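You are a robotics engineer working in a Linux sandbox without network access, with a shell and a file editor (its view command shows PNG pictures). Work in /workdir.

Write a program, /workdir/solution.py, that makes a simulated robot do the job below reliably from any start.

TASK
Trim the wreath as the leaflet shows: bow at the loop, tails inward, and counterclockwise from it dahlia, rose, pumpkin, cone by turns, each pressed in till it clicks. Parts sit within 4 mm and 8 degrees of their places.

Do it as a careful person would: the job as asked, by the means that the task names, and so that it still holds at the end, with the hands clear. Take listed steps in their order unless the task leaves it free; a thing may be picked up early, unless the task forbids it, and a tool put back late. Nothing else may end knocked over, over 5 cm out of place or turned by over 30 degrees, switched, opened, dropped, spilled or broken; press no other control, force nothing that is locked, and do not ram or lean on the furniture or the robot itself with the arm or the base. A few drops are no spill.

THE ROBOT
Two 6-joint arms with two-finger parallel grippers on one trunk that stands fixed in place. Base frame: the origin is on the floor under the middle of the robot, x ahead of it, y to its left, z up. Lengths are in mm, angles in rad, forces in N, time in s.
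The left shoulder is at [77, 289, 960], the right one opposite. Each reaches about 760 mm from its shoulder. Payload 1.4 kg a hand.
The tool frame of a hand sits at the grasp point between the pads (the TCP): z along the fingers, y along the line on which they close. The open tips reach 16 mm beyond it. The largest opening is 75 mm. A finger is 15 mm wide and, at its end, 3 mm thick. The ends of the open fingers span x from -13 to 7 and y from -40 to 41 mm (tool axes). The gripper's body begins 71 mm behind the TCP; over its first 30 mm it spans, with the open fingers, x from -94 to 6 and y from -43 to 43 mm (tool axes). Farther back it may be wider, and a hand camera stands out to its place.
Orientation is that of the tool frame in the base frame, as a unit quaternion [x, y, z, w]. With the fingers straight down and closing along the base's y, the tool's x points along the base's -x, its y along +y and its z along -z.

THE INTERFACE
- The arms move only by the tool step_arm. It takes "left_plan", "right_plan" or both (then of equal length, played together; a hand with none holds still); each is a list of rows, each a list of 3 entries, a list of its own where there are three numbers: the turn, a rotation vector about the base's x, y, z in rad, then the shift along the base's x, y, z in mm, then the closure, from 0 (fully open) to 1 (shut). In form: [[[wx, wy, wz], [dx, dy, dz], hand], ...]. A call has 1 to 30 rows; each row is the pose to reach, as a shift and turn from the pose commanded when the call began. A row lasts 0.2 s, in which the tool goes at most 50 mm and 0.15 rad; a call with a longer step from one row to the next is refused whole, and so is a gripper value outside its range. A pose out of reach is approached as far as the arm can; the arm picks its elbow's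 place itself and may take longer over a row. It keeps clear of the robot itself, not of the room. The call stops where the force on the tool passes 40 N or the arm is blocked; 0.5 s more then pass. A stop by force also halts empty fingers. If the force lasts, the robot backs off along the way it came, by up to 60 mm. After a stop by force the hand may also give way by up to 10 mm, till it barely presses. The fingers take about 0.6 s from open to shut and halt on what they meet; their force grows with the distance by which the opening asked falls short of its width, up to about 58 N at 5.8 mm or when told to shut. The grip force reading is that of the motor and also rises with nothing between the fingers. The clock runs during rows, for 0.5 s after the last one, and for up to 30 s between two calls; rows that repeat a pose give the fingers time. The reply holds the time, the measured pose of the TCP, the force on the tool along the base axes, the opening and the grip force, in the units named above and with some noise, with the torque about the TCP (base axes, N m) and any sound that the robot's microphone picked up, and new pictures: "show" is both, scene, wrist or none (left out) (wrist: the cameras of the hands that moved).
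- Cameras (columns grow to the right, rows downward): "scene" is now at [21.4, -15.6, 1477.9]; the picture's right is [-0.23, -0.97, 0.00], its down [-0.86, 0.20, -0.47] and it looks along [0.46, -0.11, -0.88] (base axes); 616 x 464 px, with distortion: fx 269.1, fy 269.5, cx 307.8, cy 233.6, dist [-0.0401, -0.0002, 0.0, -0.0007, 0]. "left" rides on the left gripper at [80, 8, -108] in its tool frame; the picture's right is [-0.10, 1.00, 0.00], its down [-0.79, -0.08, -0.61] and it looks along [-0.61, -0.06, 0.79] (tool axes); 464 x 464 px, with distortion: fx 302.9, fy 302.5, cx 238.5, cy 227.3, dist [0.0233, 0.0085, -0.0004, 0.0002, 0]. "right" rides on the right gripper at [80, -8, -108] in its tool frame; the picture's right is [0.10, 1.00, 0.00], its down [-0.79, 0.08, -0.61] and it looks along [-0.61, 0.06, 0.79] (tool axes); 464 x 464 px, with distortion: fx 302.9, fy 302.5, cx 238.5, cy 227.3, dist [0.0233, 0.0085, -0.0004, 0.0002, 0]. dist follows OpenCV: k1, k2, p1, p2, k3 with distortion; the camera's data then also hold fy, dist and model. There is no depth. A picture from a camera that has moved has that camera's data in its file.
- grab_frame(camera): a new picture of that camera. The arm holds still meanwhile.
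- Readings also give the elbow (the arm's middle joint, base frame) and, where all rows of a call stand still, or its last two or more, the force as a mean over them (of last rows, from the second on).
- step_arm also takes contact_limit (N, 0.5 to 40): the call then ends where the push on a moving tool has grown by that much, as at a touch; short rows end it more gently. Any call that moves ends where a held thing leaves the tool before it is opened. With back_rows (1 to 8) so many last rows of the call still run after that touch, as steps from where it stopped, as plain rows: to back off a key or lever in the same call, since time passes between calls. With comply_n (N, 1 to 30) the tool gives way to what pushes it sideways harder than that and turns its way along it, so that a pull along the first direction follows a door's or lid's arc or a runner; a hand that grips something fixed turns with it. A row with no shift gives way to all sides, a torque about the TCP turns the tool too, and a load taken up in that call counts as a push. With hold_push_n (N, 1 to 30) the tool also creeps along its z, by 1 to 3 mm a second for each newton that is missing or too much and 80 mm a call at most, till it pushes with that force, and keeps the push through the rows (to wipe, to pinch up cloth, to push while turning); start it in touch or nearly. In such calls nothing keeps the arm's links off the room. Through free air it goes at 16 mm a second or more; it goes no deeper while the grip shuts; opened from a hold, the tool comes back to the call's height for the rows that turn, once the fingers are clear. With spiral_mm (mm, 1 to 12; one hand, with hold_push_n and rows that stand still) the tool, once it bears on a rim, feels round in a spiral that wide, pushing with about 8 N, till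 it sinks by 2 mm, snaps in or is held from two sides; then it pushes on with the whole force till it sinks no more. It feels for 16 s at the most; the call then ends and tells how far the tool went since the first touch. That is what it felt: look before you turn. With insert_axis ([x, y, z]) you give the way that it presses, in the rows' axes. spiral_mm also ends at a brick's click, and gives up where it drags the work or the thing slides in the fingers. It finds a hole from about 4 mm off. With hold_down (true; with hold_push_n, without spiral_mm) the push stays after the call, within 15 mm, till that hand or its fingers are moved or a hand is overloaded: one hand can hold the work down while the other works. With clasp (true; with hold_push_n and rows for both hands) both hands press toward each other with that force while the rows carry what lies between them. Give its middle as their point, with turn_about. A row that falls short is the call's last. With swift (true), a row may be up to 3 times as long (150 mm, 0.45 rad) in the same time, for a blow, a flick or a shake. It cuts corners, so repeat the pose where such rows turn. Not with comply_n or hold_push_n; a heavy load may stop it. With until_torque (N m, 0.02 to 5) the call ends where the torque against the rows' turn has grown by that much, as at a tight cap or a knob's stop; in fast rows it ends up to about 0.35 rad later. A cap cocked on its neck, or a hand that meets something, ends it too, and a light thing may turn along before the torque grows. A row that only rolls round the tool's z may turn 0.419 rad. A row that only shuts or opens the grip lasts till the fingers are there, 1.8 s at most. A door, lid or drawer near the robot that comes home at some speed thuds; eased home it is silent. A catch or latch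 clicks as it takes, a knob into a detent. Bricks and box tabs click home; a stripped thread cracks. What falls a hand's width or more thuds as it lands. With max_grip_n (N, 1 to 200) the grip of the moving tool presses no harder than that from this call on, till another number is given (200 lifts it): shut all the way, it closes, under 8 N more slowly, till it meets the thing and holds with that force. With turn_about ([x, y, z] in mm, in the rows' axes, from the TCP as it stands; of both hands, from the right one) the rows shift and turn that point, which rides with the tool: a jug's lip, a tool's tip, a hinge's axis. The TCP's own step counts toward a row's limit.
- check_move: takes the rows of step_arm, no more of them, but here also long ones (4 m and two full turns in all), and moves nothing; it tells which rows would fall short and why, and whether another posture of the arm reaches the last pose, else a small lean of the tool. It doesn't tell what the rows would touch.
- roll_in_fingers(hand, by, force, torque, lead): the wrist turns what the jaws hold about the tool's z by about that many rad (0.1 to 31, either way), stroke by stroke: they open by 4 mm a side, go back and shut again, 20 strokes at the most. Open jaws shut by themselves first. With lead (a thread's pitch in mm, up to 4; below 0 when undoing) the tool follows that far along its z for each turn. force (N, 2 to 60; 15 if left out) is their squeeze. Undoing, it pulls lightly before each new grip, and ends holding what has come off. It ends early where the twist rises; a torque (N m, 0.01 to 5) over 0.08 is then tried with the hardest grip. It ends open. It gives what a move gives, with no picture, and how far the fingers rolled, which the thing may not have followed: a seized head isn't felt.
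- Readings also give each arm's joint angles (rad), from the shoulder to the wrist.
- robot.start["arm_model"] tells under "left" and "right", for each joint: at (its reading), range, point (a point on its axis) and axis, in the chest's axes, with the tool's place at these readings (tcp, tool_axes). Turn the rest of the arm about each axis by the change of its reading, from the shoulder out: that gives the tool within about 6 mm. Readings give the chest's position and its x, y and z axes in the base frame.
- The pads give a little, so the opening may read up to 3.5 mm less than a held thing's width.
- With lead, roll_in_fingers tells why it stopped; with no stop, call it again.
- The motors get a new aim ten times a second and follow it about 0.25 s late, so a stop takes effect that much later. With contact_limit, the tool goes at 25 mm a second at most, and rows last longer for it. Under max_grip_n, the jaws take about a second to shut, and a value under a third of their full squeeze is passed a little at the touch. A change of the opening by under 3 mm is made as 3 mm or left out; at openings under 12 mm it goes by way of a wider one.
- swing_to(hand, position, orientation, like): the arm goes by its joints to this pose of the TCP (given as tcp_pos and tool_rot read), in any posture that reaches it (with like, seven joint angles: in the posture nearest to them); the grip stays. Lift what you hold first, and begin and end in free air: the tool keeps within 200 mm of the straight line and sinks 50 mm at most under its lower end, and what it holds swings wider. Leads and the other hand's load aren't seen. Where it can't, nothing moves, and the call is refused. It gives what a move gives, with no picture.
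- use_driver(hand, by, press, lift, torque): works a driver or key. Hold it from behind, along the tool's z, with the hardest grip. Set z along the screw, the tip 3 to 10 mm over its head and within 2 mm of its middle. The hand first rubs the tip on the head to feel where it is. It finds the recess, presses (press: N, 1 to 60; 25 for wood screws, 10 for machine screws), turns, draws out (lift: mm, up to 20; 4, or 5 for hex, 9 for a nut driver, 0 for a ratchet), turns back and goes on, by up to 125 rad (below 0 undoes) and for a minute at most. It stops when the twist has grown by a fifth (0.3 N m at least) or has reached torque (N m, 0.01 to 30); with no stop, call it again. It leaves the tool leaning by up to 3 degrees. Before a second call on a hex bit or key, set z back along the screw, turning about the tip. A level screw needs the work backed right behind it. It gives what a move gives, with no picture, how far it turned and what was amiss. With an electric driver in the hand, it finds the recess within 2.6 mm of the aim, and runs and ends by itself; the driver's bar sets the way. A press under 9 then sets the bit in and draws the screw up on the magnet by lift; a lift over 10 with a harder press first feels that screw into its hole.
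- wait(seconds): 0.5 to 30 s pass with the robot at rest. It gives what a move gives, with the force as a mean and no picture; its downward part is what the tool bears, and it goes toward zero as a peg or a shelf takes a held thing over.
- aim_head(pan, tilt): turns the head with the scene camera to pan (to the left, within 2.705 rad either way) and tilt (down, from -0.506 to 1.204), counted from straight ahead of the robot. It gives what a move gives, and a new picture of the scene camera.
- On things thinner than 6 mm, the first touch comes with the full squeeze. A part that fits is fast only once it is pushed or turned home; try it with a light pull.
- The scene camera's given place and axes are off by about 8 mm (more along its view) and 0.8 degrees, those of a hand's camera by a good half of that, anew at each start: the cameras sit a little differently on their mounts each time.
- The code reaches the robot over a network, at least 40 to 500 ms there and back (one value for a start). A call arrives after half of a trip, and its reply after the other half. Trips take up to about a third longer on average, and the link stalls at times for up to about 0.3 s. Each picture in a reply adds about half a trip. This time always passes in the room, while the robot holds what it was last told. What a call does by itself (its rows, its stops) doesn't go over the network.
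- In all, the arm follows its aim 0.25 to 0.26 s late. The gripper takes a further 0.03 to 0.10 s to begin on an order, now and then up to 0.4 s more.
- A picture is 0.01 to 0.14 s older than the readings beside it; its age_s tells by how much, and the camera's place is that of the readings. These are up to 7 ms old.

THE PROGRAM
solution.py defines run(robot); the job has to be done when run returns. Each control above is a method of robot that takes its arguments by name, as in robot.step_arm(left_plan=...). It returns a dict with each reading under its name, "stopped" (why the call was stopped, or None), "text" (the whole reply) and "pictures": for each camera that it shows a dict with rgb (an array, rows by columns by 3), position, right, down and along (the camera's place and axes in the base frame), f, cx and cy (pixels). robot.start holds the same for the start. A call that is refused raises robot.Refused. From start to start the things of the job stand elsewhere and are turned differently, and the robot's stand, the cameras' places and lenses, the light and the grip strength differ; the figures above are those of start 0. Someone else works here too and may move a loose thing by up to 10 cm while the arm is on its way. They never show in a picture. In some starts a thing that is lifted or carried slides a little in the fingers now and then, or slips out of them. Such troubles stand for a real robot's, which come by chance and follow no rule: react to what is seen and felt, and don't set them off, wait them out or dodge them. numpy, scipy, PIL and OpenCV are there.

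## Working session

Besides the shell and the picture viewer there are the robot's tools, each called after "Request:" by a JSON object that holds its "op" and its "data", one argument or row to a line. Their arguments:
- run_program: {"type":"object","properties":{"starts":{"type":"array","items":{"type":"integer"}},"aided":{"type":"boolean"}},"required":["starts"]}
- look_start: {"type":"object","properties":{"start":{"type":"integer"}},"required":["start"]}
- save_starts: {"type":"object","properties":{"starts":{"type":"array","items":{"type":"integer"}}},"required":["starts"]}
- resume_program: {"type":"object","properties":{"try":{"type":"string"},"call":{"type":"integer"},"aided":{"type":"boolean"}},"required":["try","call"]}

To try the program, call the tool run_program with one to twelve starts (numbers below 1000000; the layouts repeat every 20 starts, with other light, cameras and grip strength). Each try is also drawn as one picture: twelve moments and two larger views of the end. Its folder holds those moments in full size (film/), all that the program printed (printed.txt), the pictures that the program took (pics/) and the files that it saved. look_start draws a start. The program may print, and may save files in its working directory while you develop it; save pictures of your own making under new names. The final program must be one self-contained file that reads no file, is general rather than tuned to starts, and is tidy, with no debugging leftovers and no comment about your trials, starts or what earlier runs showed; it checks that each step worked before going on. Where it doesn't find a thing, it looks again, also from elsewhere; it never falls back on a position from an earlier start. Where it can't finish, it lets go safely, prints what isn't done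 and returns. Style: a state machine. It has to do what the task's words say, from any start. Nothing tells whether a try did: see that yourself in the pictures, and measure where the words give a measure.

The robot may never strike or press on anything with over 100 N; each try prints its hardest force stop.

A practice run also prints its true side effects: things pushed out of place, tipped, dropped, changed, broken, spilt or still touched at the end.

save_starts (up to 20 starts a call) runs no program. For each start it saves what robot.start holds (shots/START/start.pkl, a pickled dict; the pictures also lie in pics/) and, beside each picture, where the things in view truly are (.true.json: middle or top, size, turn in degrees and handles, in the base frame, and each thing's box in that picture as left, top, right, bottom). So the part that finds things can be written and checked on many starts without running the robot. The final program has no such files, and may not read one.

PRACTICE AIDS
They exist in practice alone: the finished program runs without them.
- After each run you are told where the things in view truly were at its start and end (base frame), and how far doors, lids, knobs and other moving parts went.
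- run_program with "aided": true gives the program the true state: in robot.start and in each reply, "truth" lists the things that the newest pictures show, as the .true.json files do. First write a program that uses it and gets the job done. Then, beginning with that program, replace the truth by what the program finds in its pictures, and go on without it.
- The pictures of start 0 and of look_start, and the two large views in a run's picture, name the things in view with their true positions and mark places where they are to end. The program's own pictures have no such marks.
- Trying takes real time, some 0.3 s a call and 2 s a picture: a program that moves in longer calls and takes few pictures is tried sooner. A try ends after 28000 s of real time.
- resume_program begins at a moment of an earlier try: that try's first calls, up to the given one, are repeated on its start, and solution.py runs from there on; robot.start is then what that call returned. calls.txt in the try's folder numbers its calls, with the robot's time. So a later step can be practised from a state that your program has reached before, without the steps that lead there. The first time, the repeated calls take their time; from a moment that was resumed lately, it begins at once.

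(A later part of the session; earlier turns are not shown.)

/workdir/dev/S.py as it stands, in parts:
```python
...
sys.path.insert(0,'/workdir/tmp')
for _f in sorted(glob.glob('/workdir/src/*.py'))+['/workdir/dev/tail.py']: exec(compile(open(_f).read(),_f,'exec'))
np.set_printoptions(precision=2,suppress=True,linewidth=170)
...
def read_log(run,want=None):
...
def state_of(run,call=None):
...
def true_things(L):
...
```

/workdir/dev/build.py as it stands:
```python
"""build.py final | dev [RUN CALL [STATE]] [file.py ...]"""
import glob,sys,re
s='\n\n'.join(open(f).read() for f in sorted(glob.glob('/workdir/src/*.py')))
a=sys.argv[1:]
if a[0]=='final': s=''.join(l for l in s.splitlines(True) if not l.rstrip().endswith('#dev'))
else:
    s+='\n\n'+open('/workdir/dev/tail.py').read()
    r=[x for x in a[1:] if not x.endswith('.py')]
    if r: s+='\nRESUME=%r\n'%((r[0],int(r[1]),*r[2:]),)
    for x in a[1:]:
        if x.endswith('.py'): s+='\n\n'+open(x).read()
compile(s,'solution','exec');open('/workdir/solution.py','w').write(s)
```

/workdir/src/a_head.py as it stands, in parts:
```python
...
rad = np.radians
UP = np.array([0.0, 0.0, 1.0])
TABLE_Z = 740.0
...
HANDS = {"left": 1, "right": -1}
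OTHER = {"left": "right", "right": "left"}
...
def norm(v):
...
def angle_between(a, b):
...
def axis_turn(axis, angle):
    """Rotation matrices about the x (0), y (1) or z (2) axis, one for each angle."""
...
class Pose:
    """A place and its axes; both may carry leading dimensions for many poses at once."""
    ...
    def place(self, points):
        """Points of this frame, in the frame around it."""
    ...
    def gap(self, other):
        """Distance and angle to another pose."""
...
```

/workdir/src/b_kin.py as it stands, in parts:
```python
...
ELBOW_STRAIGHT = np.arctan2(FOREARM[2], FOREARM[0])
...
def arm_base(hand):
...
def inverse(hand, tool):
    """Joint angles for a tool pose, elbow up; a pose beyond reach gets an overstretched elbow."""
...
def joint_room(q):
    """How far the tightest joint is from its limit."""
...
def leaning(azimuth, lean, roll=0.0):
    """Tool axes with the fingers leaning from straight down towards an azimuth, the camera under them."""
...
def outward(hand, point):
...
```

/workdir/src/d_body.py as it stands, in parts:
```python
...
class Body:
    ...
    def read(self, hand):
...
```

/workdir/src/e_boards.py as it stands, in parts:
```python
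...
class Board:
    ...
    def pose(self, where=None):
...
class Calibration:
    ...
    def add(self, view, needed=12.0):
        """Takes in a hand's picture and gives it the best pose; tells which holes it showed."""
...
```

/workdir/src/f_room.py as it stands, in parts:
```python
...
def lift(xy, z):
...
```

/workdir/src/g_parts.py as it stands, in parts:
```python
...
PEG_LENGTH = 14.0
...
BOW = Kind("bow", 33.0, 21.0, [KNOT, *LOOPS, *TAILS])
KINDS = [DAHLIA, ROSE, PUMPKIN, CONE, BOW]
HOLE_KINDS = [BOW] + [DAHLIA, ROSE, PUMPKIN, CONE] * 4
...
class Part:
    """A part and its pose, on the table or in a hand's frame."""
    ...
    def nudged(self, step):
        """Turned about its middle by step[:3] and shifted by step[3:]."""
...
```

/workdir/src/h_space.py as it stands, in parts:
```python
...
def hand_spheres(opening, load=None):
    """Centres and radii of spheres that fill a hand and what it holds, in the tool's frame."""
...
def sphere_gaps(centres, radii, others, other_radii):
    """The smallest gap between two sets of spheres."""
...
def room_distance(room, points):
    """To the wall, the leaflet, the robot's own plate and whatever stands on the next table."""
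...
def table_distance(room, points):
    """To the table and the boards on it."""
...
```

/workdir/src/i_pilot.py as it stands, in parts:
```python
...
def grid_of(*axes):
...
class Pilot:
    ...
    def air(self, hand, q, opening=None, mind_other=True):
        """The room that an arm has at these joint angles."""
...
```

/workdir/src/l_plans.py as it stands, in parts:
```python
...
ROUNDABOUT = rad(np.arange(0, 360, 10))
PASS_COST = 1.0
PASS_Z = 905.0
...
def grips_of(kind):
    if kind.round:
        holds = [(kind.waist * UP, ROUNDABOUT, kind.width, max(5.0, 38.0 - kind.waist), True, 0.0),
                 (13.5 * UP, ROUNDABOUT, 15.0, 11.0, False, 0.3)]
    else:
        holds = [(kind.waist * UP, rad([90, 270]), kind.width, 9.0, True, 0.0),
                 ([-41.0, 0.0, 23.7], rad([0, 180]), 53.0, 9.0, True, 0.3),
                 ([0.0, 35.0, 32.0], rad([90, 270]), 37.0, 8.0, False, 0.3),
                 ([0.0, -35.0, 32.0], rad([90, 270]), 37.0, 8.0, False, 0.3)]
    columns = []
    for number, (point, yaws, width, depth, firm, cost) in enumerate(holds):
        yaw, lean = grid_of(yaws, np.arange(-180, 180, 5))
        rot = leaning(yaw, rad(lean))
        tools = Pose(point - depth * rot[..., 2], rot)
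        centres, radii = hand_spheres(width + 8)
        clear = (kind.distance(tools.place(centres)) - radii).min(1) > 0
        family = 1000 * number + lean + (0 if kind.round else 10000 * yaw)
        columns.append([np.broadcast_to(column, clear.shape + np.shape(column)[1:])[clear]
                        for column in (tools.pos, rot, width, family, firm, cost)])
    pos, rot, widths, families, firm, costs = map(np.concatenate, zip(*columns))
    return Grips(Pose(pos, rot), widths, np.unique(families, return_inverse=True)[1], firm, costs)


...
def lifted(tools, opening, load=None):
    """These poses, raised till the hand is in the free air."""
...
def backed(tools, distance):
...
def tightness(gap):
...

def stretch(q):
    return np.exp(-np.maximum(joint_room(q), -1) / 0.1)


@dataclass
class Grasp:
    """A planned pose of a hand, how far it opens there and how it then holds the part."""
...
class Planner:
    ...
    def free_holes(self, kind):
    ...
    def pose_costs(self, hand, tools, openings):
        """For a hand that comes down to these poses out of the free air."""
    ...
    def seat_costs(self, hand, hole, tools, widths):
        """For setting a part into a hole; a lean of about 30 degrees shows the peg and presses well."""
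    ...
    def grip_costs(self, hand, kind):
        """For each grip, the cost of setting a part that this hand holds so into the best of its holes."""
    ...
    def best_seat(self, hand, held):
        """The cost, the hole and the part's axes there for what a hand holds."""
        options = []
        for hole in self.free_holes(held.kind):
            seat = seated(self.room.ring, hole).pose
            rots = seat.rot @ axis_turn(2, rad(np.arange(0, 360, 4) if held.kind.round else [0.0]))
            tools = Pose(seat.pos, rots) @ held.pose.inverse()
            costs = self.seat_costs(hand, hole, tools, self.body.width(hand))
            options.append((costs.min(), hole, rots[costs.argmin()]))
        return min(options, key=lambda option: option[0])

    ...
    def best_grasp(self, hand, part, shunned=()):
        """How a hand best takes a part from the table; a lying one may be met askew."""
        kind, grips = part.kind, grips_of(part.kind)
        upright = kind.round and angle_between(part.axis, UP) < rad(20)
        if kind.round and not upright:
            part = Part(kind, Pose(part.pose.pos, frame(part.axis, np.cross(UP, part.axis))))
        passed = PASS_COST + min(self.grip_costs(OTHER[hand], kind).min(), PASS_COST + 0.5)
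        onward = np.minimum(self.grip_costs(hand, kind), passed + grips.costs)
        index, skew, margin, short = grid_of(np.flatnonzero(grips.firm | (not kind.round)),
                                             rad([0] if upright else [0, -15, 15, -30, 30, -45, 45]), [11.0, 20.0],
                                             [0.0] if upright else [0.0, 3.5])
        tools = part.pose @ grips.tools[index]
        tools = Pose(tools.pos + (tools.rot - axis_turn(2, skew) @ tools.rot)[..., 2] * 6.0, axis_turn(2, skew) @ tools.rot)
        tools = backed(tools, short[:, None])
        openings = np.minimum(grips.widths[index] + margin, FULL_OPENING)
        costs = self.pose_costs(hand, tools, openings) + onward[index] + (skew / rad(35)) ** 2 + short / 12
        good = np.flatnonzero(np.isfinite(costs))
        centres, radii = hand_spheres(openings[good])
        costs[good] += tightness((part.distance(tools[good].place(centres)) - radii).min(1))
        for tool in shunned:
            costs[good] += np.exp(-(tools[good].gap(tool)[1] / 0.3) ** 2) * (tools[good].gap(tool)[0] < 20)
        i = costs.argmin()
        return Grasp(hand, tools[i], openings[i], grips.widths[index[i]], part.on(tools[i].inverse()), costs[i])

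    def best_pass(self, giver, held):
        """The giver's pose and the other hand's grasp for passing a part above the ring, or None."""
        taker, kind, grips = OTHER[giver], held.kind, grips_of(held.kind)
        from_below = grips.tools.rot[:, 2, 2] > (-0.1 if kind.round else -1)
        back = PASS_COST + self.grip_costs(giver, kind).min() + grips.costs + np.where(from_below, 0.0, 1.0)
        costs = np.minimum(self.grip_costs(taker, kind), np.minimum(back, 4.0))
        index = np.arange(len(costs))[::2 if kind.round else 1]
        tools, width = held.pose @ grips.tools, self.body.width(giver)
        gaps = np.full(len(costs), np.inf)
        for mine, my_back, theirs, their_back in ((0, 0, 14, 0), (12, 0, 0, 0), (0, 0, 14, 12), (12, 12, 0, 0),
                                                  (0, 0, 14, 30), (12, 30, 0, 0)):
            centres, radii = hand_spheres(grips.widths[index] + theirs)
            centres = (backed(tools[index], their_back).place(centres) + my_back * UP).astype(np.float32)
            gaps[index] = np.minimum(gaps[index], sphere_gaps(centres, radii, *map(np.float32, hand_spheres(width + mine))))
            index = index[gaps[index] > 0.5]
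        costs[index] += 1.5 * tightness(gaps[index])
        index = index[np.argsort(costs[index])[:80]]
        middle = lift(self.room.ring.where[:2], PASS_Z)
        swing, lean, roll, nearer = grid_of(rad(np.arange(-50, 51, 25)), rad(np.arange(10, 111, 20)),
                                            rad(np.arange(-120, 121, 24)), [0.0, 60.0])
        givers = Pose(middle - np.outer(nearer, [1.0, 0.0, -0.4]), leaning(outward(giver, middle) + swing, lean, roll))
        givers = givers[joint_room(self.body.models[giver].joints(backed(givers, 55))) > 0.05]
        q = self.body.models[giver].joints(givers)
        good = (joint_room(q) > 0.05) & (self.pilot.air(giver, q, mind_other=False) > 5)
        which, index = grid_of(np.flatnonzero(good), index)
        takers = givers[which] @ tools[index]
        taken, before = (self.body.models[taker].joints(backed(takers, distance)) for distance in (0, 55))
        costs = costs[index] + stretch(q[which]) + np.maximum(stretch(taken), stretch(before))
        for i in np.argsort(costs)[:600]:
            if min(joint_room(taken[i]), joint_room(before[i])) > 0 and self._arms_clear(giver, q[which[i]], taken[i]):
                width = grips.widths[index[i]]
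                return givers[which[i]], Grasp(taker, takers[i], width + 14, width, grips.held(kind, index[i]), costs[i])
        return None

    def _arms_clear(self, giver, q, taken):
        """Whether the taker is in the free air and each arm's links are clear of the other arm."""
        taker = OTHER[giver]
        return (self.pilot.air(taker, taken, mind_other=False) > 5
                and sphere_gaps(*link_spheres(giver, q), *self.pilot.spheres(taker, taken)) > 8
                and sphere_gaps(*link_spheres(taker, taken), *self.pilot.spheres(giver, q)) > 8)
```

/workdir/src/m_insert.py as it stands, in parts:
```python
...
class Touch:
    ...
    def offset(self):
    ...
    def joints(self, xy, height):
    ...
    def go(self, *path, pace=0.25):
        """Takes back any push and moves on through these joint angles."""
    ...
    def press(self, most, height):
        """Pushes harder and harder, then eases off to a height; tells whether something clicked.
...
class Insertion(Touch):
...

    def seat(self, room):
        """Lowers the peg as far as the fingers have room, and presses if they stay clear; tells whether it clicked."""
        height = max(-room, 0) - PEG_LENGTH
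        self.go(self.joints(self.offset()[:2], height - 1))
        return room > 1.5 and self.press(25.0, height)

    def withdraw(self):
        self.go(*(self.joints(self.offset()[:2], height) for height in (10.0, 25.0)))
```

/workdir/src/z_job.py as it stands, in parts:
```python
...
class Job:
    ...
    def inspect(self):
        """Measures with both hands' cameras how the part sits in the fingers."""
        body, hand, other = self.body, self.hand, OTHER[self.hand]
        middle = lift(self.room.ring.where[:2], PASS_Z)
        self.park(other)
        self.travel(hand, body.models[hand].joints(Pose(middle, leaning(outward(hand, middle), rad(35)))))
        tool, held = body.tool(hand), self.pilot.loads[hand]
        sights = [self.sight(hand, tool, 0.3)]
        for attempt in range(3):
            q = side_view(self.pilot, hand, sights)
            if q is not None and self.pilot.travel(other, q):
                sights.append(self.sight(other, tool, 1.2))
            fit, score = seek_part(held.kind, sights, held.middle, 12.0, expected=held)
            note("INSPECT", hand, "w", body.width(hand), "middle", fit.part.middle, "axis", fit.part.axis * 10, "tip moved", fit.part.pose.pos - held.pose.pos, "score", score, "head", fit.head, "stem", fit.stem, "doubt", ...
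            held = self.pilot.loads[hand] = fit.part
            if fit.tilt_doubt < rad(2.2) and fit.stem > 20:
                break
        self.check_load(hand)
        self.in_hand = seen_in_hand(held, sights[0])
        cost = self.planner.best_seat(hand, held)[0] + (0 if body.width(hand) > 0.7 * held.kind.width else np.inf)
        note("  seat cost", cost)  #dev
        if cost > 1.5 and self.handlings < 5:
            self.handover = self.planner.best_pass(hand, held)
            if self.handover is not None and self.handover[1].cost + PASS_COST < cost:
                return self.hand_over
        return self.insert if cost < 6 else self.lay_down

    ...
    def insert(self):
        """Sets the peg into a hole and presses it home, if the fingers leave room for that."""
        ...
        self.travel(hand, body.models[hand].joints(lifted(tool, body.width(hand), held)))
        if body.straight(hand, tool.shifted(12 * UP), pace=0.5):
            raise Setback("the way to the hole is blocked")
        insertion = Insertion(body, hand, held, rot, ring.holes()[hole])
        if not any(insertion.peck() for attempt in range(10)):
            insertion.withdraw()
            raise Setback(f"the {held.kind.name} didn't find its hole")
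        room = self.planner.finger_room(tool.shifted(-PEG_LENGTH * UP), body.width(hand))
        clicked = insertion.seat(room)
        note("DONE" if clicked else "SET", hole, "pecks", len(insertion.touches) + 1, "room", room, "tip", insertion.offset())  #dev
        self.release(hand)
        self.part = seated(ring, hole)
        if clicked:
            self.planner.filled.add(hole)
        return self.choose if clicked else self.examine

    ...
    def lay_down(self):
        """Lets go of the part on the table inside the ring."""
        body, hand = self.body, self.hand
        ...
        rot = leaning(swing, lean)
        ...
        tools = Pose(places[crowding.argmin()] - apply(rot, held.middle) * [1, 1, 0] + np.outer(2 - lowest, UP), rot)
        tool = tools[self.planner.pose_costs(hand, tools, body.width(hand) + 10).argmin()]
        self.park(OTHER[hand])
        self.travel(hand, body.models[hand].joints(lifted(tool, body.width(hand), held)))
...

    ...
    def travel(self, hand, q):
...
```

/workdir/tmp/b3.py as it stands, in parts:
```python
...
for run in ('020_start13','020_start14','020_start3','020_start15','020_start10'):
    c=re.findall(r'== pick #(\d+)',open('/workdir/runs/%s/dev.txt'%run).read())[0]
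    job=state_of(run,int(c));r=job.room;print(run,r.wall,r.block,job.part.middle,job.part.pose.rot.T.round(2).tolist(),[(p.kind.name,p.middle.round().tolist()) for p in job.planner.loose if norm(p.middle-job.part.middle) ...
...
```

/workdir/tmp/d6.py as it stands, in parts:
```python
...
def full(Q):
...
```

View /workdir/tmp/m.png

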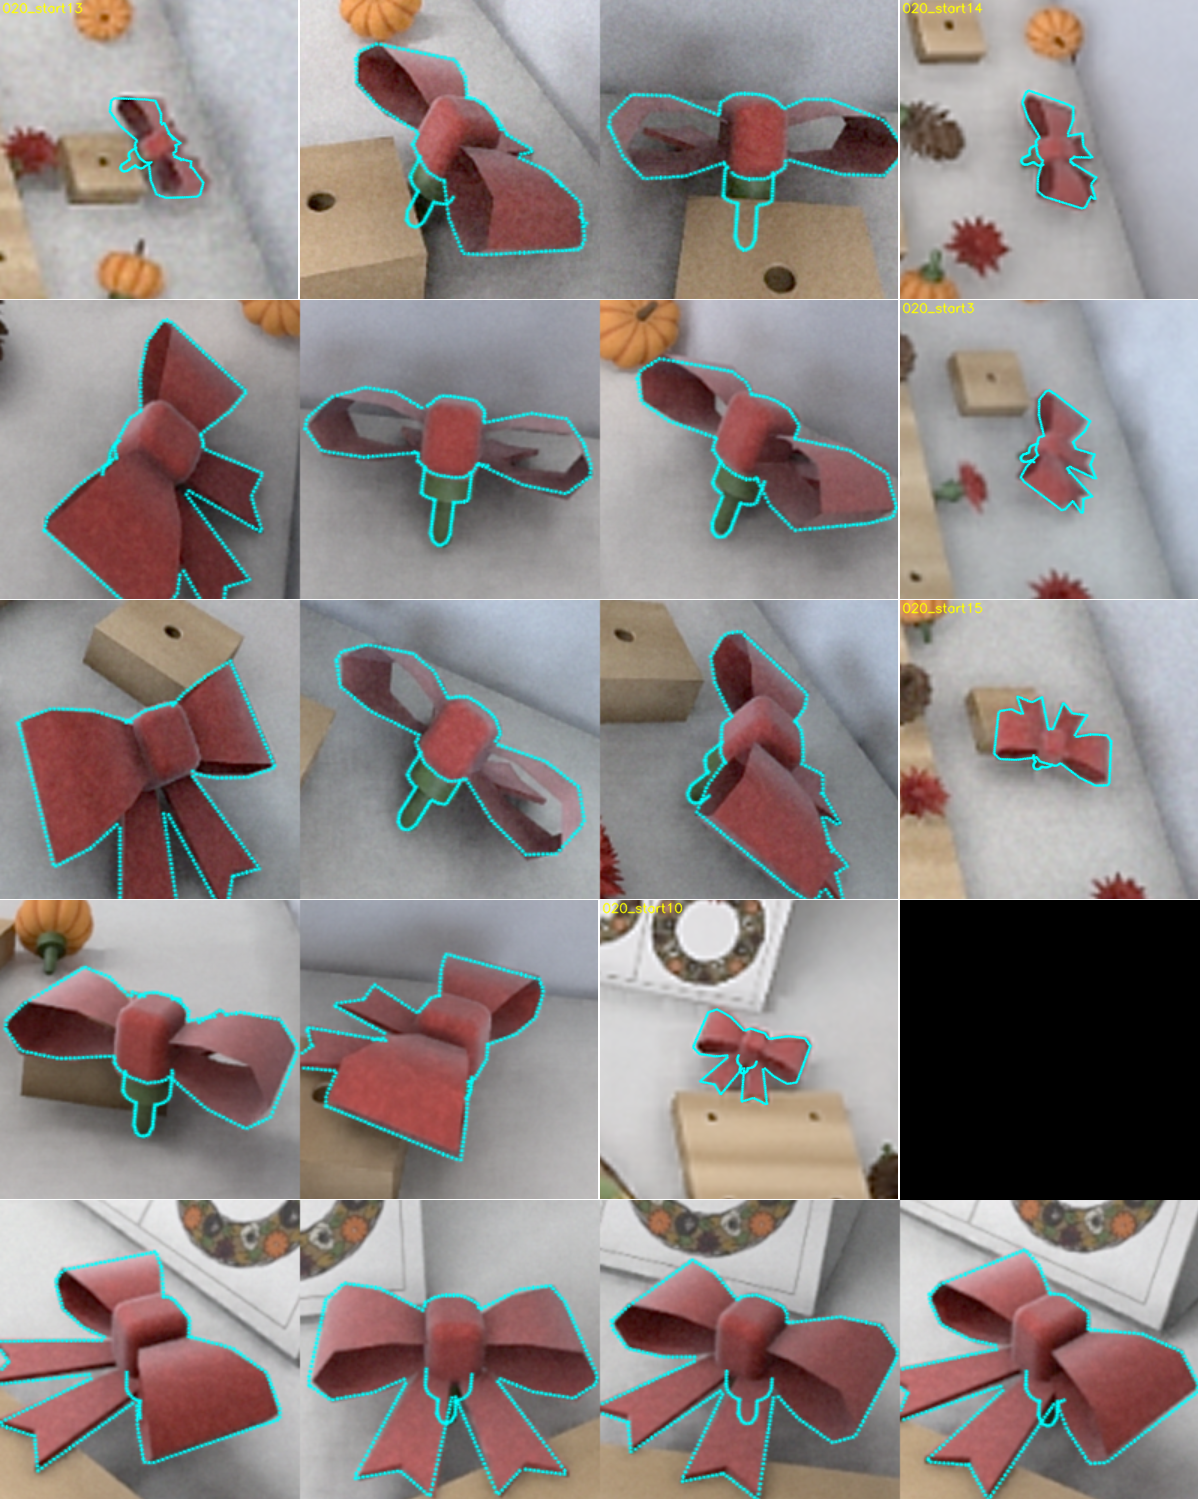

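```bash
cd /workdir && sed -n '/== hand_over/,$p' runs/020_start15/dev.txt | cut -c1-200| head -40; sed -n '/== insert/,/== exam/p' runs/020_start10/dev.txt | cut -c1-220 | tail -22
```

```text
== hand_over #57 t 123.20 cpu 26 mb 213 07:46:49
PASS right cost 2.31 width 37.00 axis in taker [-6.4  0.   7.7] giver z [ 0.1  9.4 -3.4] taker z [ 7.5 -4.7 -4.8]
   #58 l  14 [ 81.5 229.1 309.4] -> [ 484.8  298.  1265.5] F [-0.3 -0.8 -0.7] w 75.1 0.1 t 130.6 
   #59 r  15 [-53.6   7.4  22.6] -> [425.   36.2 920.1] F [-0.9 -0.4 -0.3] w 36.0 50.8 t 134.3 
   #60 l  2 [0. 0. 0.] -> [ 484.7  298.3 1265.7] F [-0.5  0.7  0.5] w 51.0 0.0 t 135.7 
   #61 l  11 [-163.8 -248.1 -249.8] -> [ 320.    50.4 1017.3] F [0.  0.  0.8] w 51.0 0.1 t 138.7 
   #62 l  1 [ 0.5 -1.4 -1.4] -> [ 319.8   48.9 1015.6] F [-0.4  0.3  0. ] w 51.0 0.0 t 139.7 
   #63 l  5 [ 42.9 -24.5 -25.5] -> [362.6  25.8 989.2] F [-1.5  0.8 -0.1] w 51.0 0.1 t 141.4 
   #64 l  1 [ 0.1 -1.3  0.9] -> [362.2  23.4 991. ] F [-0.8  2.2 -0.6] w 51.0 0.0 t 142.5 
   #65 l  2 [0. 0. 0.] -> [363.2  23.8 990.8] F [ 0.9  1.2 -0.3] w 36.4 51.1 t 143.9 
   #66 r  2 [0. 0. 0.] -> [426.   37.2 921.6] F [-0.3 -0.3  0.5] w 47.9 0.1 t 145.2 
   #67 r  4 [ -1.1 -51.2  20.4] -> [425.3 -14.  940.6] F [ 1.9  1.3 -0.2] w 47.9 0.1 t 146.8 
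== inspect #67 t 146.80 cpu 27 mb 213 07:47:08
   #68 r  19 [  60.  -286.6  325. ] -> [ 485.1 -300.8 1266.9] F [-0.5  0.  -0.1] w 47.9 0.2 t 151.4 
   #69 r  2 [0. 0. 0.] -> [ 485.2 -301.  1266.9] F [-0.3 -0.1  0.6] w 74.8 0.1 t 152.8 
SETBACK the left hand didn't get through 
== recover #69 t 152.80 cpu 27 mb 213 07:47:13
   #70 wait {'seconds': 0.5}
   #71 l  11 [121.7 276.5 274.7] -> [ 486.6  298.5 1261.8] F [ 0.2 -0.1  0.2] w 36.4 50.8 t 157.0 
   #72 grab_frame {'camera': 'scene'}
== inspect #72 t 157.00 cpu 29 mb 213 07:47:26
SETBACK the left hand didn't get through 
== recover #72 t 157.00 cpu 29 mb 213 07:47:26
   #73 wait {'seconds': 0.5}
   #74 grab_frame {'camera': 'scene'}
== inspect #74 t 161.40 cpu 32 mb 213 07:47:40
SETBACK the left hand didn't get through 
== recover #74 t 161.40 cpu 32 mb 213 07:47:41
   #75 wait {'seconds': 0.5}
   #76 grab_frame {'camera': 'scene'}
== inspect #76 t 165.70 cpu 35 mb 213 07:47:48
SETBACK the left hand didn't get through 
== recover #76 t 165.70 cpu 35 mb 213 07:47:48
   #77 wait {'seconds': 0.5}
   #78 grab_frame {'camera': 'scene'}
== inspect #78 t 169.80 cpu 37 mb 213 07:47:58
SETBACK the left hand didn't get through 
== recover #78 t 169.80 cpu 37 mb 213 07:47:58
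   #194 r  2 [ 0.3 -0.6  0.1] -> [566.5 -38.8 789.9] F [-0.1 -0.4 -0.4] w 52.5 56.4 t 446.4 
   #195 r  8 [-17.9  -8.4 -34. ] -> [564.9 -38.6 777.5] F [3.4 0.8 0.6] w 52.5 56.2 t 448.9 
PECK [ 0.7 -0.4  4.5] [-1.7  0.8 -8.6] surface 0.00 [3.4 0.8 0.6]
   #196 r  5 [15.7  9.8 14.8] -> [566.  -38.2 773.3] F [-0.4 -0.1  0.4] w 52.5 56.0 t 450.8 
   #197 r  7 [-23.1 -11.3 -34.2] -> [565.6 -39.  771. ] F [-0.2  0.   3.2] w 52.5 56.0 t 453.1 
PRESS 5.00 [ -0.7  -0.1 -14.7] [-0.2  0.   3.2] give 8.60
   #198 r  4 [-10.6  -5.  -14.7] -> [564.7 -38.7 769.9] F [-0.9 -0.8  5.8] w 52.5 56.2 t 454.8 
PRESS 6.98 [ -1.5   0.1 -15.9] [-0.9 -0.8  5.8] give 8.60
   #199 r  3 [-11.   -5.1 -13. ] -> [564.5 -39.  768.9] F [-1.3 -1.3  7.6] w 52.5 56.1 t 456.3 
PRESS 8.95 [ -1.9   0.3 -17. ] [-1.3 -1.3  7.6] give 8.60
   #200 r  3 [-11.   -5.3 -12.4] -> [564.6 -39.7 767.7] F [-1.9 -0.2  9.6] w 52.5 55.8 t 457.8 
PRESS 10.93 [ -1.9  -0.4 -18.4] [-1.9 -0.2  9.6] give 8.60
   #201 r  3 [-10.7  -6.  -11.8] -> [562.8 -40.1 764.1] F [-4.  -0.8 13. ] w 52.5 55.9 t 459.4 
PRESS 12.91 [ -3.9  -1.  -22.5] [-4.  -0.8 13. ] give 8.60
   #202 r  3 [-12.4  -5.9 -12.6] -> [567.6 -38.7 770.3] F [-2.  -1.5  3.2] w 52.5 56.3 t 461.4 ['stopped in row 3 (right hand): the arm was blocked (hand on something outside); the commanded pose is now the measured one'
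PRESS 14.89 [  2.4  -1.4 -14.7] [-2.  -1.5  3.2] give 8.60
   #203 r  2 [-1.8  1.1  1.4] -> [566.9 -37.7 771.4] F [0.1 0.6 0. ] w 52.5 56.1 t 462.7 
SET 0 pecks 1 room 2.26 tip [  1.6  -0.4 -14. ]
   #204 r  2 [0. 0. 0.] -> [563.6 -38.7 768.5] F [-0.2  0.8  0.7] w 61.5 0.2 t 464.2 
   #205 r  6 [ 0.2 -1.6 91.8] -> [558.8 -43.1 852.2] F [-0.8 -0.2  0.4] w 61.5 0.0 t 466.4 
   #206 r  2 [0. 0. 0.] -> [558.2 -42.4 852.5] F [-0.3  0.4  0.2] w 75.0 0.0 t 467.9 
== examine #206 t 467.90 cpu 66 mb 216 07:53:26
```

```bash
cd /workdir && python3 - <<'E'
p='src/l_plans.py';s=open(p).read()
def rep(a,b):
    global s
    assert s.count(a)==1,a
    s=s.replace(a,b)
rep('''    if kind.round:
        holds = [(kind.waist * UP, ROUNDABOUT, kind.width, max(5.0, 38.0 - kind.waist), True, 0.0),
                 (13.5 * UP, ROUNDABOUT, 15.0, 11.0, False, 0.3)]
    else:
        holds = [(kind.waist * UP, rad([90, 270]), kind.width, 9.0, True, 0.0),
''','''    if kind.round:
        holds = [(kind.waist * UP, ROUNDABOUT, kind.width, max(5.0, 38.0 - kind.waist), True, 0.0),
                 (13.5 * UP, ROUNDABOUT, 15.0, 11.0, False, 0.3)]
    else:
        holds = [(kind.waist * UP, rad([90, 270]), kind.width, 9.0, True, 0.0),
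                 (13.5 * UP, ROUNDABOUT[::3], 15.0, 11.0, False, 0.3),
''')
rep('''def stretch(q):
    return np.exp(-np.maximum(joint_room(q), -1) / 0.1)
''','''def stretch(q):
    """A cost that rises to one as a joint nears its limit or the arm its full length."""
    room = np.minimum(joint_room(q), (q[..., 2] - ELBOW_STRAIGHT) ** 2 / 2)
    return np.exp(-np.maximum(room, -1) / 0.1)
''')
rep('''            rots = seat.rot @ axis_turn(2, rad(np.arange(0, 360, 4) if held.kind.round else [0.0]))
            tools = Pose(seat.pos, rots) @ held.pose.inverse()
            costs = self.seat_costs(hand, hole, tools, self.body.width(hand))
''','''            yaws = rad(np.arange(0, 360, 4) if held.kind.round else np.linspace(-3, 3, 5))
            rots = seat.rot @ axis_turn(2, yaws)
            tools = Pose(seat.pos, rots) @ held.pose.inverse()
            costs = self.seat_costs(hand, hole, tools, self.body.width(hand)) + (0 if held.kind.round else 200 * yaws ** 2)
''')
a=s.index("        index, skew, margin, short = grid_of(");b=s.index("        openings = np.minimum(grips.widths[index] + margin")
s=s[:a]+'''        skews, rolls, shorts = (([0], [0], [0.0]) if upright else (range(-45, 46, 15), [0], [0.0, 3.5]) if kind.round
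                                else (range(-15, 16, 15), range(-45, 46, 15), [0.0]))
        downward = (part.pose @ grips.tools).rot[:, 2, 2] < -0.1
        index, skew, roll, margin, short = grid_of(np.flatnonzero(downward & (grips.firm | (not kind.round))),
                                                   rad(skews), rad(rolls), [11.0, 20.0], shorts)
        tools = part.pose @ grips.tools[index]
        rot = axis_turn(2, skew) @ tools.rot @ axis_turn(0, roll)
        tools = backed(Pose(backed(tools, -6.0).pos, rot), (6.0 + short - 14 * np.abs(np.sin(roll)))[:, None])
'''+s[b:]
rep("+ (skew / rad(35)) ** 2 + short / 12","+ (skew ** 2 + roll ** 2) / rad(35) ** 2 + short / 12")
a=s.index("    def best_pass(");b=s.index("    def _arms_clear(")
s=s[:a]+'''    def best_pass(self, giver, held):
        """The best pass of a part to the other hand, for that hand to set it in or to pass it back; or None."""
        taker, grips, width = OTHER[giver], grips_of(held.kind), self.body.width(giver)
        options = list(itertools.islice(self.passes(giver, held, width, self.grip_costs(taker, held.kind)), 1))
        back, facing = self.grip_costs(giver, held.kind), grips.tools.rot[:, :, 2]
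        alike = facing @ (UP * -1 if held.kind.round else facing[back.argmin()])
        for option in itertools.islice(self.passes(giver, held, width, grips.costs + np.maximum(alike + 0.3, 0)), 6):
            if any(other[1].cost < PASS_COST + back.min() + 0.9 for other in options):
                break
            grasp = option[1]
            second = next(self.passes(taker, grasp.held, grasp.width, back), None)
            grasp.cost += PASS_COST + (second[1].cost if second else 3.0)
            options.append(option)
        return min(options, key=lambda option: option[1].cost, default=None)

    def passes(self, giver, held, width, costs):
        """Passes above the ring into different grips of these costs, the best first: the giver's pose and the grasp."""
        taker, grips = OTHER[giver], grips_of(held.kind)
        index = np.flatnonzero(costs < 4)[::2 if held.kind.round else 1]
        tools, gaps = held.pose @ grips.tools, np.full(len(costs), np.inf)
        for mine, my_back, theirs, their_back in ((0, 0, 14, 0), (12, 0, 0, 0), (0, 0, 14, 12), (12, 12, 0, 0),
                                                  (0, 0, 14, 30), (12, 30, 0, 0)):
            centres, radii = hand_spheres(grips.widths[index] + theirs)
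            centres = (backed(tools[index], their_back).place(centres) + my_back * UP).astype(np.float32)
            gaps[index] = np.minimum(gaps[index], sphere_gaps(centres, radii, *map(np.float32, hand_spheres(width + mine))))
            index = index[gaps[index] > 0.5]
        costs = costs + 1.5 * tightness(gaps)
        middle = lift(self.room.ring.where[:2], PASS_Z)
        swing, lean, roll, nearer = grid_of(rad(np.arange(-50, 51, 25)), rad(np.arange(10, 111, 20)),
                                            rad(np.arange(-120, 121, 24)), [0.0, 60.0])
        givers = Pose(middle - np.outer(nearer, [1.0, 0.0, -0.4]), leaning(outward(giver, middle) + swing, lean, roll))
        givers = givers[joint_room(self.body.models[giver].joints(backed(givers, 55))) > 0.05]
        q = self.body.models[giver].joints(givers)
        good = (joint_room(q) > 0.05) & (self.pilot.air(giver, q, mind_other=False) > 5)
        which, index = grid_of(np.flatnonzero(good), index[np.argsort(costs[index])[:120]])
        takers = givers[which] @ tools[index]
        taken, before = (self.body.models[taker].joints(backed(takers, distance)) for distance in (0, 55))
        costs = costs[index] + stretch(q[which]) + np.maximum(stretch(taken), stretch(before))
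        costs[np.minimum(joint_room(taken), joint_room(before)) < 0] = np.inf
        for attempt in range(600 if len(costs) else 0):
            i = costs.argmin()
            if np.isfinite(costs[i]) and self._arms_clear(giver, q[which[i]], taken[i]):
                width = grips.widths[index[i]]
                yield givers[which[i]], Grasp(taker, takers[i], width + 14, width, grips.held(held.kind, index[i]), costs[i])
                costs[tools.gap(tools[index[i]])[1][index] < 0.4] = np.inf
            costs[i] = np.inf

'''+s[b:]
s=s.replace("(UP * -1 if held","(-UP if held")
open(p,'w').write(s)
p='src/z_job.py';s=open(p).read()
rep('''        self.travel(hand, body.models[hand].joints(Pose(middle, leaning(outward(hand, middle), rad(35)))))
        tool, held = body.tool(hand), self.pilot.loads[hand]
''','''        tool, held = Pose(middle, leaning(outward(hand, middle), rad(35))), self.pilot.loads[hand]
        self.travel(hand, body.models[hand].joints(lifted(tool, body.width(hand), held)))
        tool = body.tool(hand)
''')
rep('''        clicked = insertion.seat(room)
''','''        insertion.lower(room)
        clicked = room > 1.5 and norm(held.middle) < 25 and insertion.press(25.0, -PEG_LENGTH)
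''')
rep('''        tool = tools[self.planner.pose_costs(hand, tools, body.width(hand) + 10).argmin()]
''','''        tool = tools[(self.planner.pose_costs(hand, tools, body.width(hand) + 10) - rot[:, 2] @ held.axis).argmin()]
''')
open(p,'w').write(s)
p='src/m_insert.py';s=open(p).read()
a=s.index("    def seat(");b=s.index("    def withdraw(")
s=s[:a]+'''    def lower(self, room):
        """Sinks the peg as far as the fingers have room."""
        self.go(self.joints(self.offset()[:2], max(-room, 0) - PEG_LENGTH - 1))

'''+s[b:]
open(p,'w').write(s)
E
cat > dev/bench.py <<'E'
"bench.py KIND[,KIND] RUN...: plans the whole handling offline, with noise"
import sys;sys.path.insert(0,'/workdir/dev')
from S import *
import re
rng=np.random.default_rng(int(os.environ.get('SEED',0)))
def chain(job,part):
    pl,body=job.planner,job.body;t0=time.time()
    for h in HANDS: job.pilot.loads[h]=None;body.reading[h+'_width']=75.
    hand=min(HANDS,key=lambda h:norm(part.middle-arm_base(h)));g=pl.best_grasp(hand,part)
    if g.cost>1.5: g=min(g,pl.best_grasp(OTHER[hand],part),key=lambda e:e.cost)
    out='G%s%.1f w%.0f'%(g.hand[0],g.cost,g.width);n=0
    if not np.isfinite(g.cost): return out+' FAIL',9
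    while True:
        hand=g.hand;held=g.held.nudged(rng.normal(size=6)*[.025,.025,.025,1,.5,1]);job.pilot.loads={hand:held,OTHER[hand]:None};body.reading[hand+'_width']=g.width;body.reading[OTHER[hand]+'_width']=75.
        cost=pl.best_seat(hand,held)[0]+(0 if g.width>0.7*held.kind.width else np.inf)
        if cost>1.5 and n<5:
            ho=pl.best_pass(hand,held)
            if ho is not None and ho[1].cost+PASS_COST<cost: g=ho[1];n+=1;out+=' P%.1f w%.0f'%(g.cost,g.width);continue
        return out+' seat %.1f'%cost+(' LAY' if cost>=6 else '')+' (%.0fs)'%(time.time()-t0),n+5*(cost>=6)
def rest(kind,xy,tilt,az):
    rot=axis_turn(2,az)@axis_turn(1,rad(tilt));z=TABLE_Z-(kind.corners@rot[2]).min()+.3
    return Part(kind,Pose(lift(xy-kind.waist*rot[:2,2],z),rot))
for run in sys.argv[2:]:
    T=open('/workdir/runs/%s/dev.txt'%run).read();job=state_of(run)
    if run[:3]=='016': upgrade16(job)
    for kind in [k for k in KINDS if k.name in sys.argv[1]]:
        job.planner.loose=[];job.planner.filled={h for h,k in enumerate(HOLE_KINDS) if KINDS.index(k)<KINDS.index(kind)}
        if kind is BOW: parts=[state_of(run,int(re.findall(r'== pick #(\d+)',T)[0])).part]
        else:
            parts=[]
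            for t in true_things(read_log(run,[])):
                if kind.name in t['name'] and t['tilt']>20:
                    for k in range(30):
                        p=rest(kind,np.array(t['centre'][:2],float),t['tilt'],rng.uniform(0,7));c=p.pose.place(kind.corners)
                        if min(room_distance(job.room,c).min(),table_distance(job.room,c).min())>-1.5: parts.append(p);break
        for p in parts:
            out,n=chain(job,p);print(run,kind.name,p.middle[:2].round(),'t%.0f'%np.degrees(angle_between(p.axis,UP)),out,'<<<' if n>2 else '',flush=True)
            if kind.round: job.planner.filled.add(job.planner.free_holes(kind)[rng.integers(len(job.planner.free_holes(kind)))]) if len(job.planner.free_holes(kind))>1 else 0
print('mb',resource.getrusage(0).ru_maxrss>>10)
E
(python3 dev/bench.py bow 020_start3 020_start9 020_start10 020_start11 020_start12 > tmp/o1 2>&1 &  python3 dev/bench.py bow 020_start13 020_start14 020_start15 019_start1 019_start7 019_start19 > tmp/o2 2>&1; wait); cat tmp/o1 tmp/o2
```

```text
020_start3 bow [ 373. -413.] t25 Gr2.3 w37 P1.8 w53 seat 1.3 (3s) 
020_start9 bow [ 593. -505.] t3 Gr2.1 w53 seat 0.8 (1s) 
Traceback (most recent call last):
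  File "/workdir/dev/bench.py", line 37, in <module>
    out,n=chain(job,p);print(run,kind.name,p.middle[:2].round(),'t%.0f'%np.degrees(angle_between(p.axis,UP)),out,'<<<' if n>2 else '',flush=True)
          ~~~~~^^^^^^^
  File "/workdir/dev/bench.py", line 17, in chain
    ho=pl.best_pass(hand,held)
  File "/workdir/src/l_plans.py", line 210, in best_pass
    for option in itertools.islice(self.passes(giver, held, width, grips.costs + np.maximum(alike + 0.3, 0)), 6):
                  ~~~~~~~~~~~~~~~~^^^^^^^^^^^^^^^^^^^^^^^^^^^^^^^^^^^^^^^^^^^^^^^^^^^^^^^^^^^^^^^^^^^^^^^^^^^^^^
  File "/workdir/src/l_plans.py", line 248, in passes
    costs[tools.gap(tools[index[i]])[1][index] < 0.4] = np.inf
          ~~~~~~~~~^^^^^^^^^^^^^^^^^
  File "/workdir/src/a_head.py", line 111, in gap
    return norm(other.pos - self.pos), norm(turn_vector(other.rot @ self.rot.T))
                                            ~~~~~~~~~~~^^^^^^^^^^^^^^^^^^^^^^^^
  File "/workdir/src/a_head.py", line 44, in turn_vector
    return Rotation.from_matrix(matrix).as_rotvec()
           ~~~~~~~~~~~~~~~~~~~~^^^^^^^^
  File "scipy/spatial/transform/_rotation.pyx", line 1128, in scipy.spatial.transform._rotation.Rotation.from_matrix
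ValueError: Expected `matrix` to have shape (3, 3) or (N, 3, 3), got (3, 3, 662)
020_start13 bow [ 545. -487.] t25 Gr3.5 w37 P2.4 w53 seat 1.2 (2s) 
Traceback (most recent call last):
  File "/workdir/dev/bench.py", line 37, in <module>
    out,n=chain(job,p);print(run,kind.name,p.middle[:2].round(),'t%.0f'%np.degrees(angle_between(p.axis,UP)),out,'<<<' if n>2 else '',flush=True)
          ~~~~~^^^^^^^
  File "/workdir/dev/bench.py", line 17, in chain
    ho=pl.best_pass(hand,held)
  File "/workdir/src/l_plans.py", line 210, in best_pass
    for option in itertools.islice(self.passes(giver, held, width, grips.costs + np.maximum(alike + 0.3, 0)), 6):
                  ~~~~~~~~~~~~~~~~^^^^^^^^^^^^^^^^^^^^^^^^^^^^^^^^^^^^^^^^^^^^^^^^^^^^^^^^^^^^^^^^^^^^^^^^^^^^^^
  File "/workdir/src/l_plans.py", line 248, in passes
    costs[tools.gap(tools[index[i]])[1][index] < 0.4] = np.inf
          ~~~~~~~~~^^^^^^^^^^^^^^^^^
  File "/workdir/src/a_head.py", line 111, in gap
    return norm(other.pos - self.pos), norm(turn_vector(other.rot @ self.rot.T))
                                            ~~~~~~~~~~~^^^^^^^^^^^^^^^^^^^^^^^^
  File "/workdir/src/a_head.py", line 44, in turn_vector
    return Rotation.from_matrix(matrix).as_rotvec()
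           ~~~~~~~~~~~~~~~~~~~~^^^^^^^^
  File "scipy/spatial/transform/_rotation.pyx", line 1128, in scipy.spatial.transform._rotation.Rotation.from_matrix
ValueError: Expected `matrix` to have shape (3, 3) or (N, 3, 3), got (3, 3, 662)
```

```bash
cd /workdir && sed -i 's/return norm(other.pos - self.pos), norm(turn_vector(other.rot @ self.rot.T))/return norm(other.pos - self.pos), norm(turn_vector(other.rot @ np.swapaxes(self.rot, -1, -2)))/' src/a_head.py
(python3 dev/bench.py bow 020_start3 020_start9 020_start10 020_start11 020_start12 > tmp/o1 2>&1 &  python3 dev/bench.py bow 020_start13 020_start14 020_start15 019_start1 019_start7 019_start19 > tmp/o2 2>&1; wait); cat tmp/o1 tmp/o2
```

```text
020_start3 bow [ 373. -413.] t25 Gr2.3 w37 P1.8 w53 seat 1.3 (1s) 
020_start9 bow [ 593. -505.] t3 Gr2.1 w53 seat 0.8 (0s) 
020_start10 bow [ 682. -291.] t3 Gr3.1 w37 P2.6 w15 P1.2 w53 seat 0.8 (2s) 
020_start11 bow [ 394. -332.] t1 Gr1.9 w37 P2.9 w15 P1.5 w53 seat 1.3 (3s) 
020_start12 bow [ 437. -335.] t0 Gr1.4 w53 seat 0.9 (1s) 
mb 244
020_start13 bow [ 545. -487.] t25 Gr3.5 w37 P2.4 w53 seat 1.2 (1s) 
020_start14 bow [ 326. -384.] t25 Gr2.6 w37 P3.1 w15 P1.8 w53 seat 1.2 (3s) 
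020_start15 bow [ 445. -410.] t1 Gr2.8 w37 P2.6 w15 P1.3 w53 seat 1.0 (3s) 
019_start1 bow [ 383. -362.] t2 Gr2.2 w21 P1.4 w53 seat 0.9 (2s) 
019_start7 bow [ 623. -361.] t34 Gr2.9 w37 P1.8 w53 seat 1.3 (2s) 
019_start19 bow [ 449. -342.] t34 Gr1.5 w37 P1.4 w37 P0.1 w21 seat 0.0 (4s) 
mb 244
```

```bash
cd /workdir && (python3 dev/bench.py dahlia,rose,pumpkin,cone 016_start{0,1,2,4,5,6,8} 019_start7 > tmp/o1 2>&1 &  python3 dev/bench.py dahlia,rose,pumpkin,cone 020_start{3,9,10,11,12,13,14,15} 019_start19 > tmp/o2 2>&1; wait); cat tmp/o1 tmp/o2 | cut -c5-
```

```text
start0 pumpkin [ 336. -483.] t57 Gr1.2 w41 P1.4 w41 P0.2 w41 seat 0.2 (9s) 
start0 pumpkin [217. 149.] t60 Gr2.7 w41 P1.4 w41 P0.2 w41 seat 0.2 (7s) 
start0 pumpkin [ 561. -269.] t112 Gr1.4 w41 P0.4 w41 seat 0.3 (3s) 
start0 cone [599. 241.] t92 Gl1.1 w41 P0.2 w41 seat 0.0 (4s) 
start1 pumpkin [ 684. -238.] t57 Gr1.3 w41 P1.6 w41 P0.3 w41 seat 0.2 (7s) 
start1 pumpkin [271. 296.] t59 Gl0.7 w41 seat 0.2 (2s) 
start1 pumpkin [ 607. -393.] t60 Gr1.3 w41 P1.4 w41 P0.2 w41 seat 0.1 (9s) 
start1 cone [261. 351.] t92 Gl1.1 w41 P0.3 w41 seat 0.1 (5s) 
start1 cone [ 259. -227.] t96 Gr1.1 w41 P1.3 w41 P0.2 w41 seat 0.1 (7s) 
start1 cone [731. 348.] t96 Gl1.9 w41 P0.2 w41 seat 0.0 (2s) 
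start1 cone [ 718. -367.] t82 Gr1.4 w41 P0.4 w41 seat 0.0 (3s) 
start2 pumpkin [ 464. -453.] t57 Gr1.0 w41 seat 1.0 (2s) 
start2 pumpkin [ 601. -262.] t60 Gr0.7 w41 seat 0.5 (2s) 
start2 cone [239. 381.] t98 Gl2.1 w41 seat 0.3 (3s) 
start2 cone [ 401. -466.] t89 Gr2.2 w41 P1.2 w41 seat 0.0 (6s) 
start2 cone [561. 356.] t89 Gl1.1 w41 P1.4 w15 P0.1 w41 seat 0.0 (10s) 
start2 cone [ 649. -330.] t89 Gr1.5 w41 seat 0.3 (1s) 
start4 pumpkin [ 275. -400.] t57 Gr0.6 w41 seat 0.1 (2s) 
start4 pumpkin [ 642. -321.] t60 Gr1.2 w41 P1.5 w41 P0.3 w41 seat 0.2 (7s) 
start4 cone [482. 367.] t96 Gl1.1 w41 P1.4 w41 P0.3 w41 seat 0.1 (8s) 
start4 cone [ 352. -415.] t89 Gr1.3 w41 P1.4 w41 P0.2 w41 seat 0.1 (7s) 
start5 pumpkin [271. 236.] t124 Gl1.6 w41 P0.4 w41 seat 0.1 (7s) 
start5 pumpkin [ 420. -416.] t56 Gr0.6 w41 seat 0.4 (2s) 
start5 pumpkin [ 746. -294.] t57 Gr1.8 w41 seat 1.0 (1s) 
start5 cone [272. 341.] t98 Gl1.7 w41 P1.4 w41 P0.2 w41 seat 0.1 (14s) 
start5 cone [687. 376.] t82 Gl1.3 w41 seat 1.7 (6s) 
start5 cone [ 642. -197.] t89 Gr1.3 w41 P1.3 w41 P0.3 w41 seat 0.1 (6s) 
start6 dahlia [ 564. -332.] t60 Gr1.1 w46 seat 0.7 (1s) 
start6 pumpkin [ 529. -405.] t57 Gr0.9 w41 seat 0.6 (2s) 
start6 pumpkin [ 590. -263.] t57 Gr0.8 w41 seat 0.5 (2s) 
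start6 pumpkin [389. 398.] t60 Gl0.9 w41 seat 0.8 (2s) 
start6 cone [277. 356.] t89 Gl1.0 w41 seat 0.4 (2s) 
start6 cone [587. 229.] t89 Gl1.1 w41 P1.5 w41 P0.3 w41 seat 0.2 (10s) 
start8 pumpkin [ 602. -260.] t133 Gr1.2 w41 P0.3 w41 seat 0.2 (5s) 
start8 cone [305. 302.] t82 Gl0.6 w41 seat 0.2 (2s) 
start8 cone [ 365. -484.] t95 Gr1.1 w41 P0.3 w41 seat 0.0 (4s) 
start8 cone [709. 228.] t95 Gl1.9 w41 P0.4 w41 seat 0.1 (3s) 
start7 dahlia [ 486. -315.] t60 Gr1.1 w46 seat 0.8 (1s) 
start7 pumpkin [ 510. -114.] t59 Gr2.1 w41 P1.5 w41 P0.3 w41 seat 0.2 (8s) 
start7 pumpkin [ 430. -321.] t57 Gr0.3 w41 seat 0.2 (2s) 
start7 pumpkin [ 756. -313.] t57 Gr2.6 w41 P1.6 w41 P0.4 w41 seat 0.1 (6s) 
start7 cone [357. 449.] t100 Gl1.2 w41 P1.4 w15 P0.1 w41 seat 0.0 (10s) 
start7 cone [ 744. -201.] t98 Gr2.2 w41 P0.1 w41 seat 0.0 (3s) 
72
start3 dahlia [ 343. -342.] t58 Gr0.4 w46 seat 0.3 (2s) 
start3 dahlia [ 564. -220.] t59 Gr2.5 w46 seat 0.8 (2s) 
start3 rose [317. 412.] t68 Gl0.8 w38 seat 0.5 (2s) 
start3 pumpkin [ 343. -153.] t112 Gr1.2 w41 P0.6 w41 seat 0.1 (4s) 
start3 pumpkin [211. 262.] t136 Gl1.6 w41 P0.3 w41 seat 0.1 (3s) 
start3 pumpkin [ 534. -450.] t57 Gr1.6 w41 seat 0.9 (1s) 
start3 pumpkin [ 602. -279.] t66 Gr1.2 w41 P1.7 w15 P0.4 w41 seat 0.3 (7s) 
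start3 cone [210. 319.] t96 Gl1.7 w41 P0.6 w41 seat 0.3 (6s) 
start3 cone [557. 412.] t82 Gl1.2 w41 seat 0.4 (2s) 
start9 pumpkin [376. 366.] t57 Gl0.8 w41 seat 0.6 (2s) 
start9 pumpkin [ 690. -205.] t57 Gr1.7 w41 P1.4 w41 P0.3 w41 seat 0.2 (6s) 
start9 pumpkin [ 705. -421.] t57 Gr2.5 w41 seat 0.4 (1s) 
start9 cone [ 387. -459.] t95 Gr1.1 w41 P1.4 w15 P0.1 w41 seat 0.0 (9s) 
start10 pumpkin [ 461. -464.] t57 Gr0.8 w41 seat 0.6 (1s) 
start10 pumpkin [321. 198.] t139 Gl1.3 w41 P0.3 w41 seat 0.2 (7s) 
start10 pumpkin [ 656. -452.] t60 Gr1.5 w41 P1.5 w41 P0.3 w41 seat 0.2 (6s) 
start10 cone [401. 374.] t84 Gl1.1 w41 P0.2 w41 seat 0.1 (9s) 
start11 dahlia [426. 439.] t60 Gl1.4 w46 seat 0.4 (2s) 
start11 pumpkin [ 581. -160.] t57 Gr0.6 w41 seat 0.2 (3s) 
start11 pumpkin [ 561. -210.] t65 Gr1.8 w41 seat 0.1 (3s) 
start11 cone [259. 486.] t82 Gl0.4 w41 seat 0.3 (2s) 
start11 cone [ 294. -332.] t89 Gr1.1 w41 P1.5 w41 P0.2 w41 seat 0.1 (12s) 
start11 cone [672. 396.] t82 Gl1.2 w41 P0.3 w41 seat 0.0 (6s) 
start12 pumpkin [ 723. -232.] t57 Gr1.5 w41 P1.5 w15 P0.2 w41 seat 0.2 (12s) 
start12 pumpkin [ 629. -202.] t57 Gr1.2 w41 P1.6 w41 P0.4 w41 seat 0.1 (9s) 
start12 cone [605. 276.] t95 Gl1.1 w41 P0.7 w41 seat 0.0 (6s) 
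start13 pumpkin [ 679. -481.] t57 Gr1.4 w41 seat 0.7 (2s) 
start13 pumpkin [ 435. -431.] t57 Gr0.4 w41 seat 0.3 (2s) 
start13 pumpkin [450. 353.] t60 Gl0.7 w41 seat 0.6 (1s) 
start13 pumpkin [ 573. -214.] t59 Gr1.9 w41 seat 0.5 (2s) 
start13 cone [389. 349.] t89 Gl1.0 w41 seat 0.3 (2s) 
start13 cone [606. 329.] t105 Gl1.7 w41 P0.3 w41 seat 0.0 (4s) 
start14 pumpkin [ 223. -278.] t133 Gr1.5 w41 P1.1 w41 seat 0.1 (4s) 
start14 pumpkin [209. 277.] t57 Gl0.3 w41 seat 0.1 (3s) 
start14 cone [253. 461.] t89 Gl1.1 w41 seat 0.4 (4s) 
start14 cone [ 346. -297.] t98 Gr1.2 w41 P0.4 w41 seat 0.3 (6s) 
start15 pumpkin [ 578. -157.] t136 Gr2.0 w41 P0.4 w41 seat 0.2 (9s) 
start15 pumpkin [252. 299.] t124 Gl1.2 w41 P1.5 w15 P0.2 w41 seat 0.1 (10s) 
start15 pumpkin [ 589. -341.] t59 Gr1.4 w41 seat 0.7 (1s) 
start15 cone [ 260. -254.] t89 Gr1.0 w41 seat 0.3 (2s) 
start15 cone [705. 337.] t82 Gl1.5 w41 seat 0.1 (1s) 
start19 pumpkin [ 468. -403.] t57 Gr1.6 w41 seat 0.6 (2s) 
start19 pumpkin [ 638. -177.] t57 Gr1.0 w41 seat 1.2 (1s) 
start19 cone [670. 269.] t89 Gl1.2 w41 seat 2.4 (4s) 
68
```

```bash
cd /workdir && df -h . | tail -1; du -sh runs runs/018_start0 runs/020_start3; python3 dev/build.py dev
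```

```text
/dev/vda        252G  3.5G   78G   5% /
2.0G	runs
```

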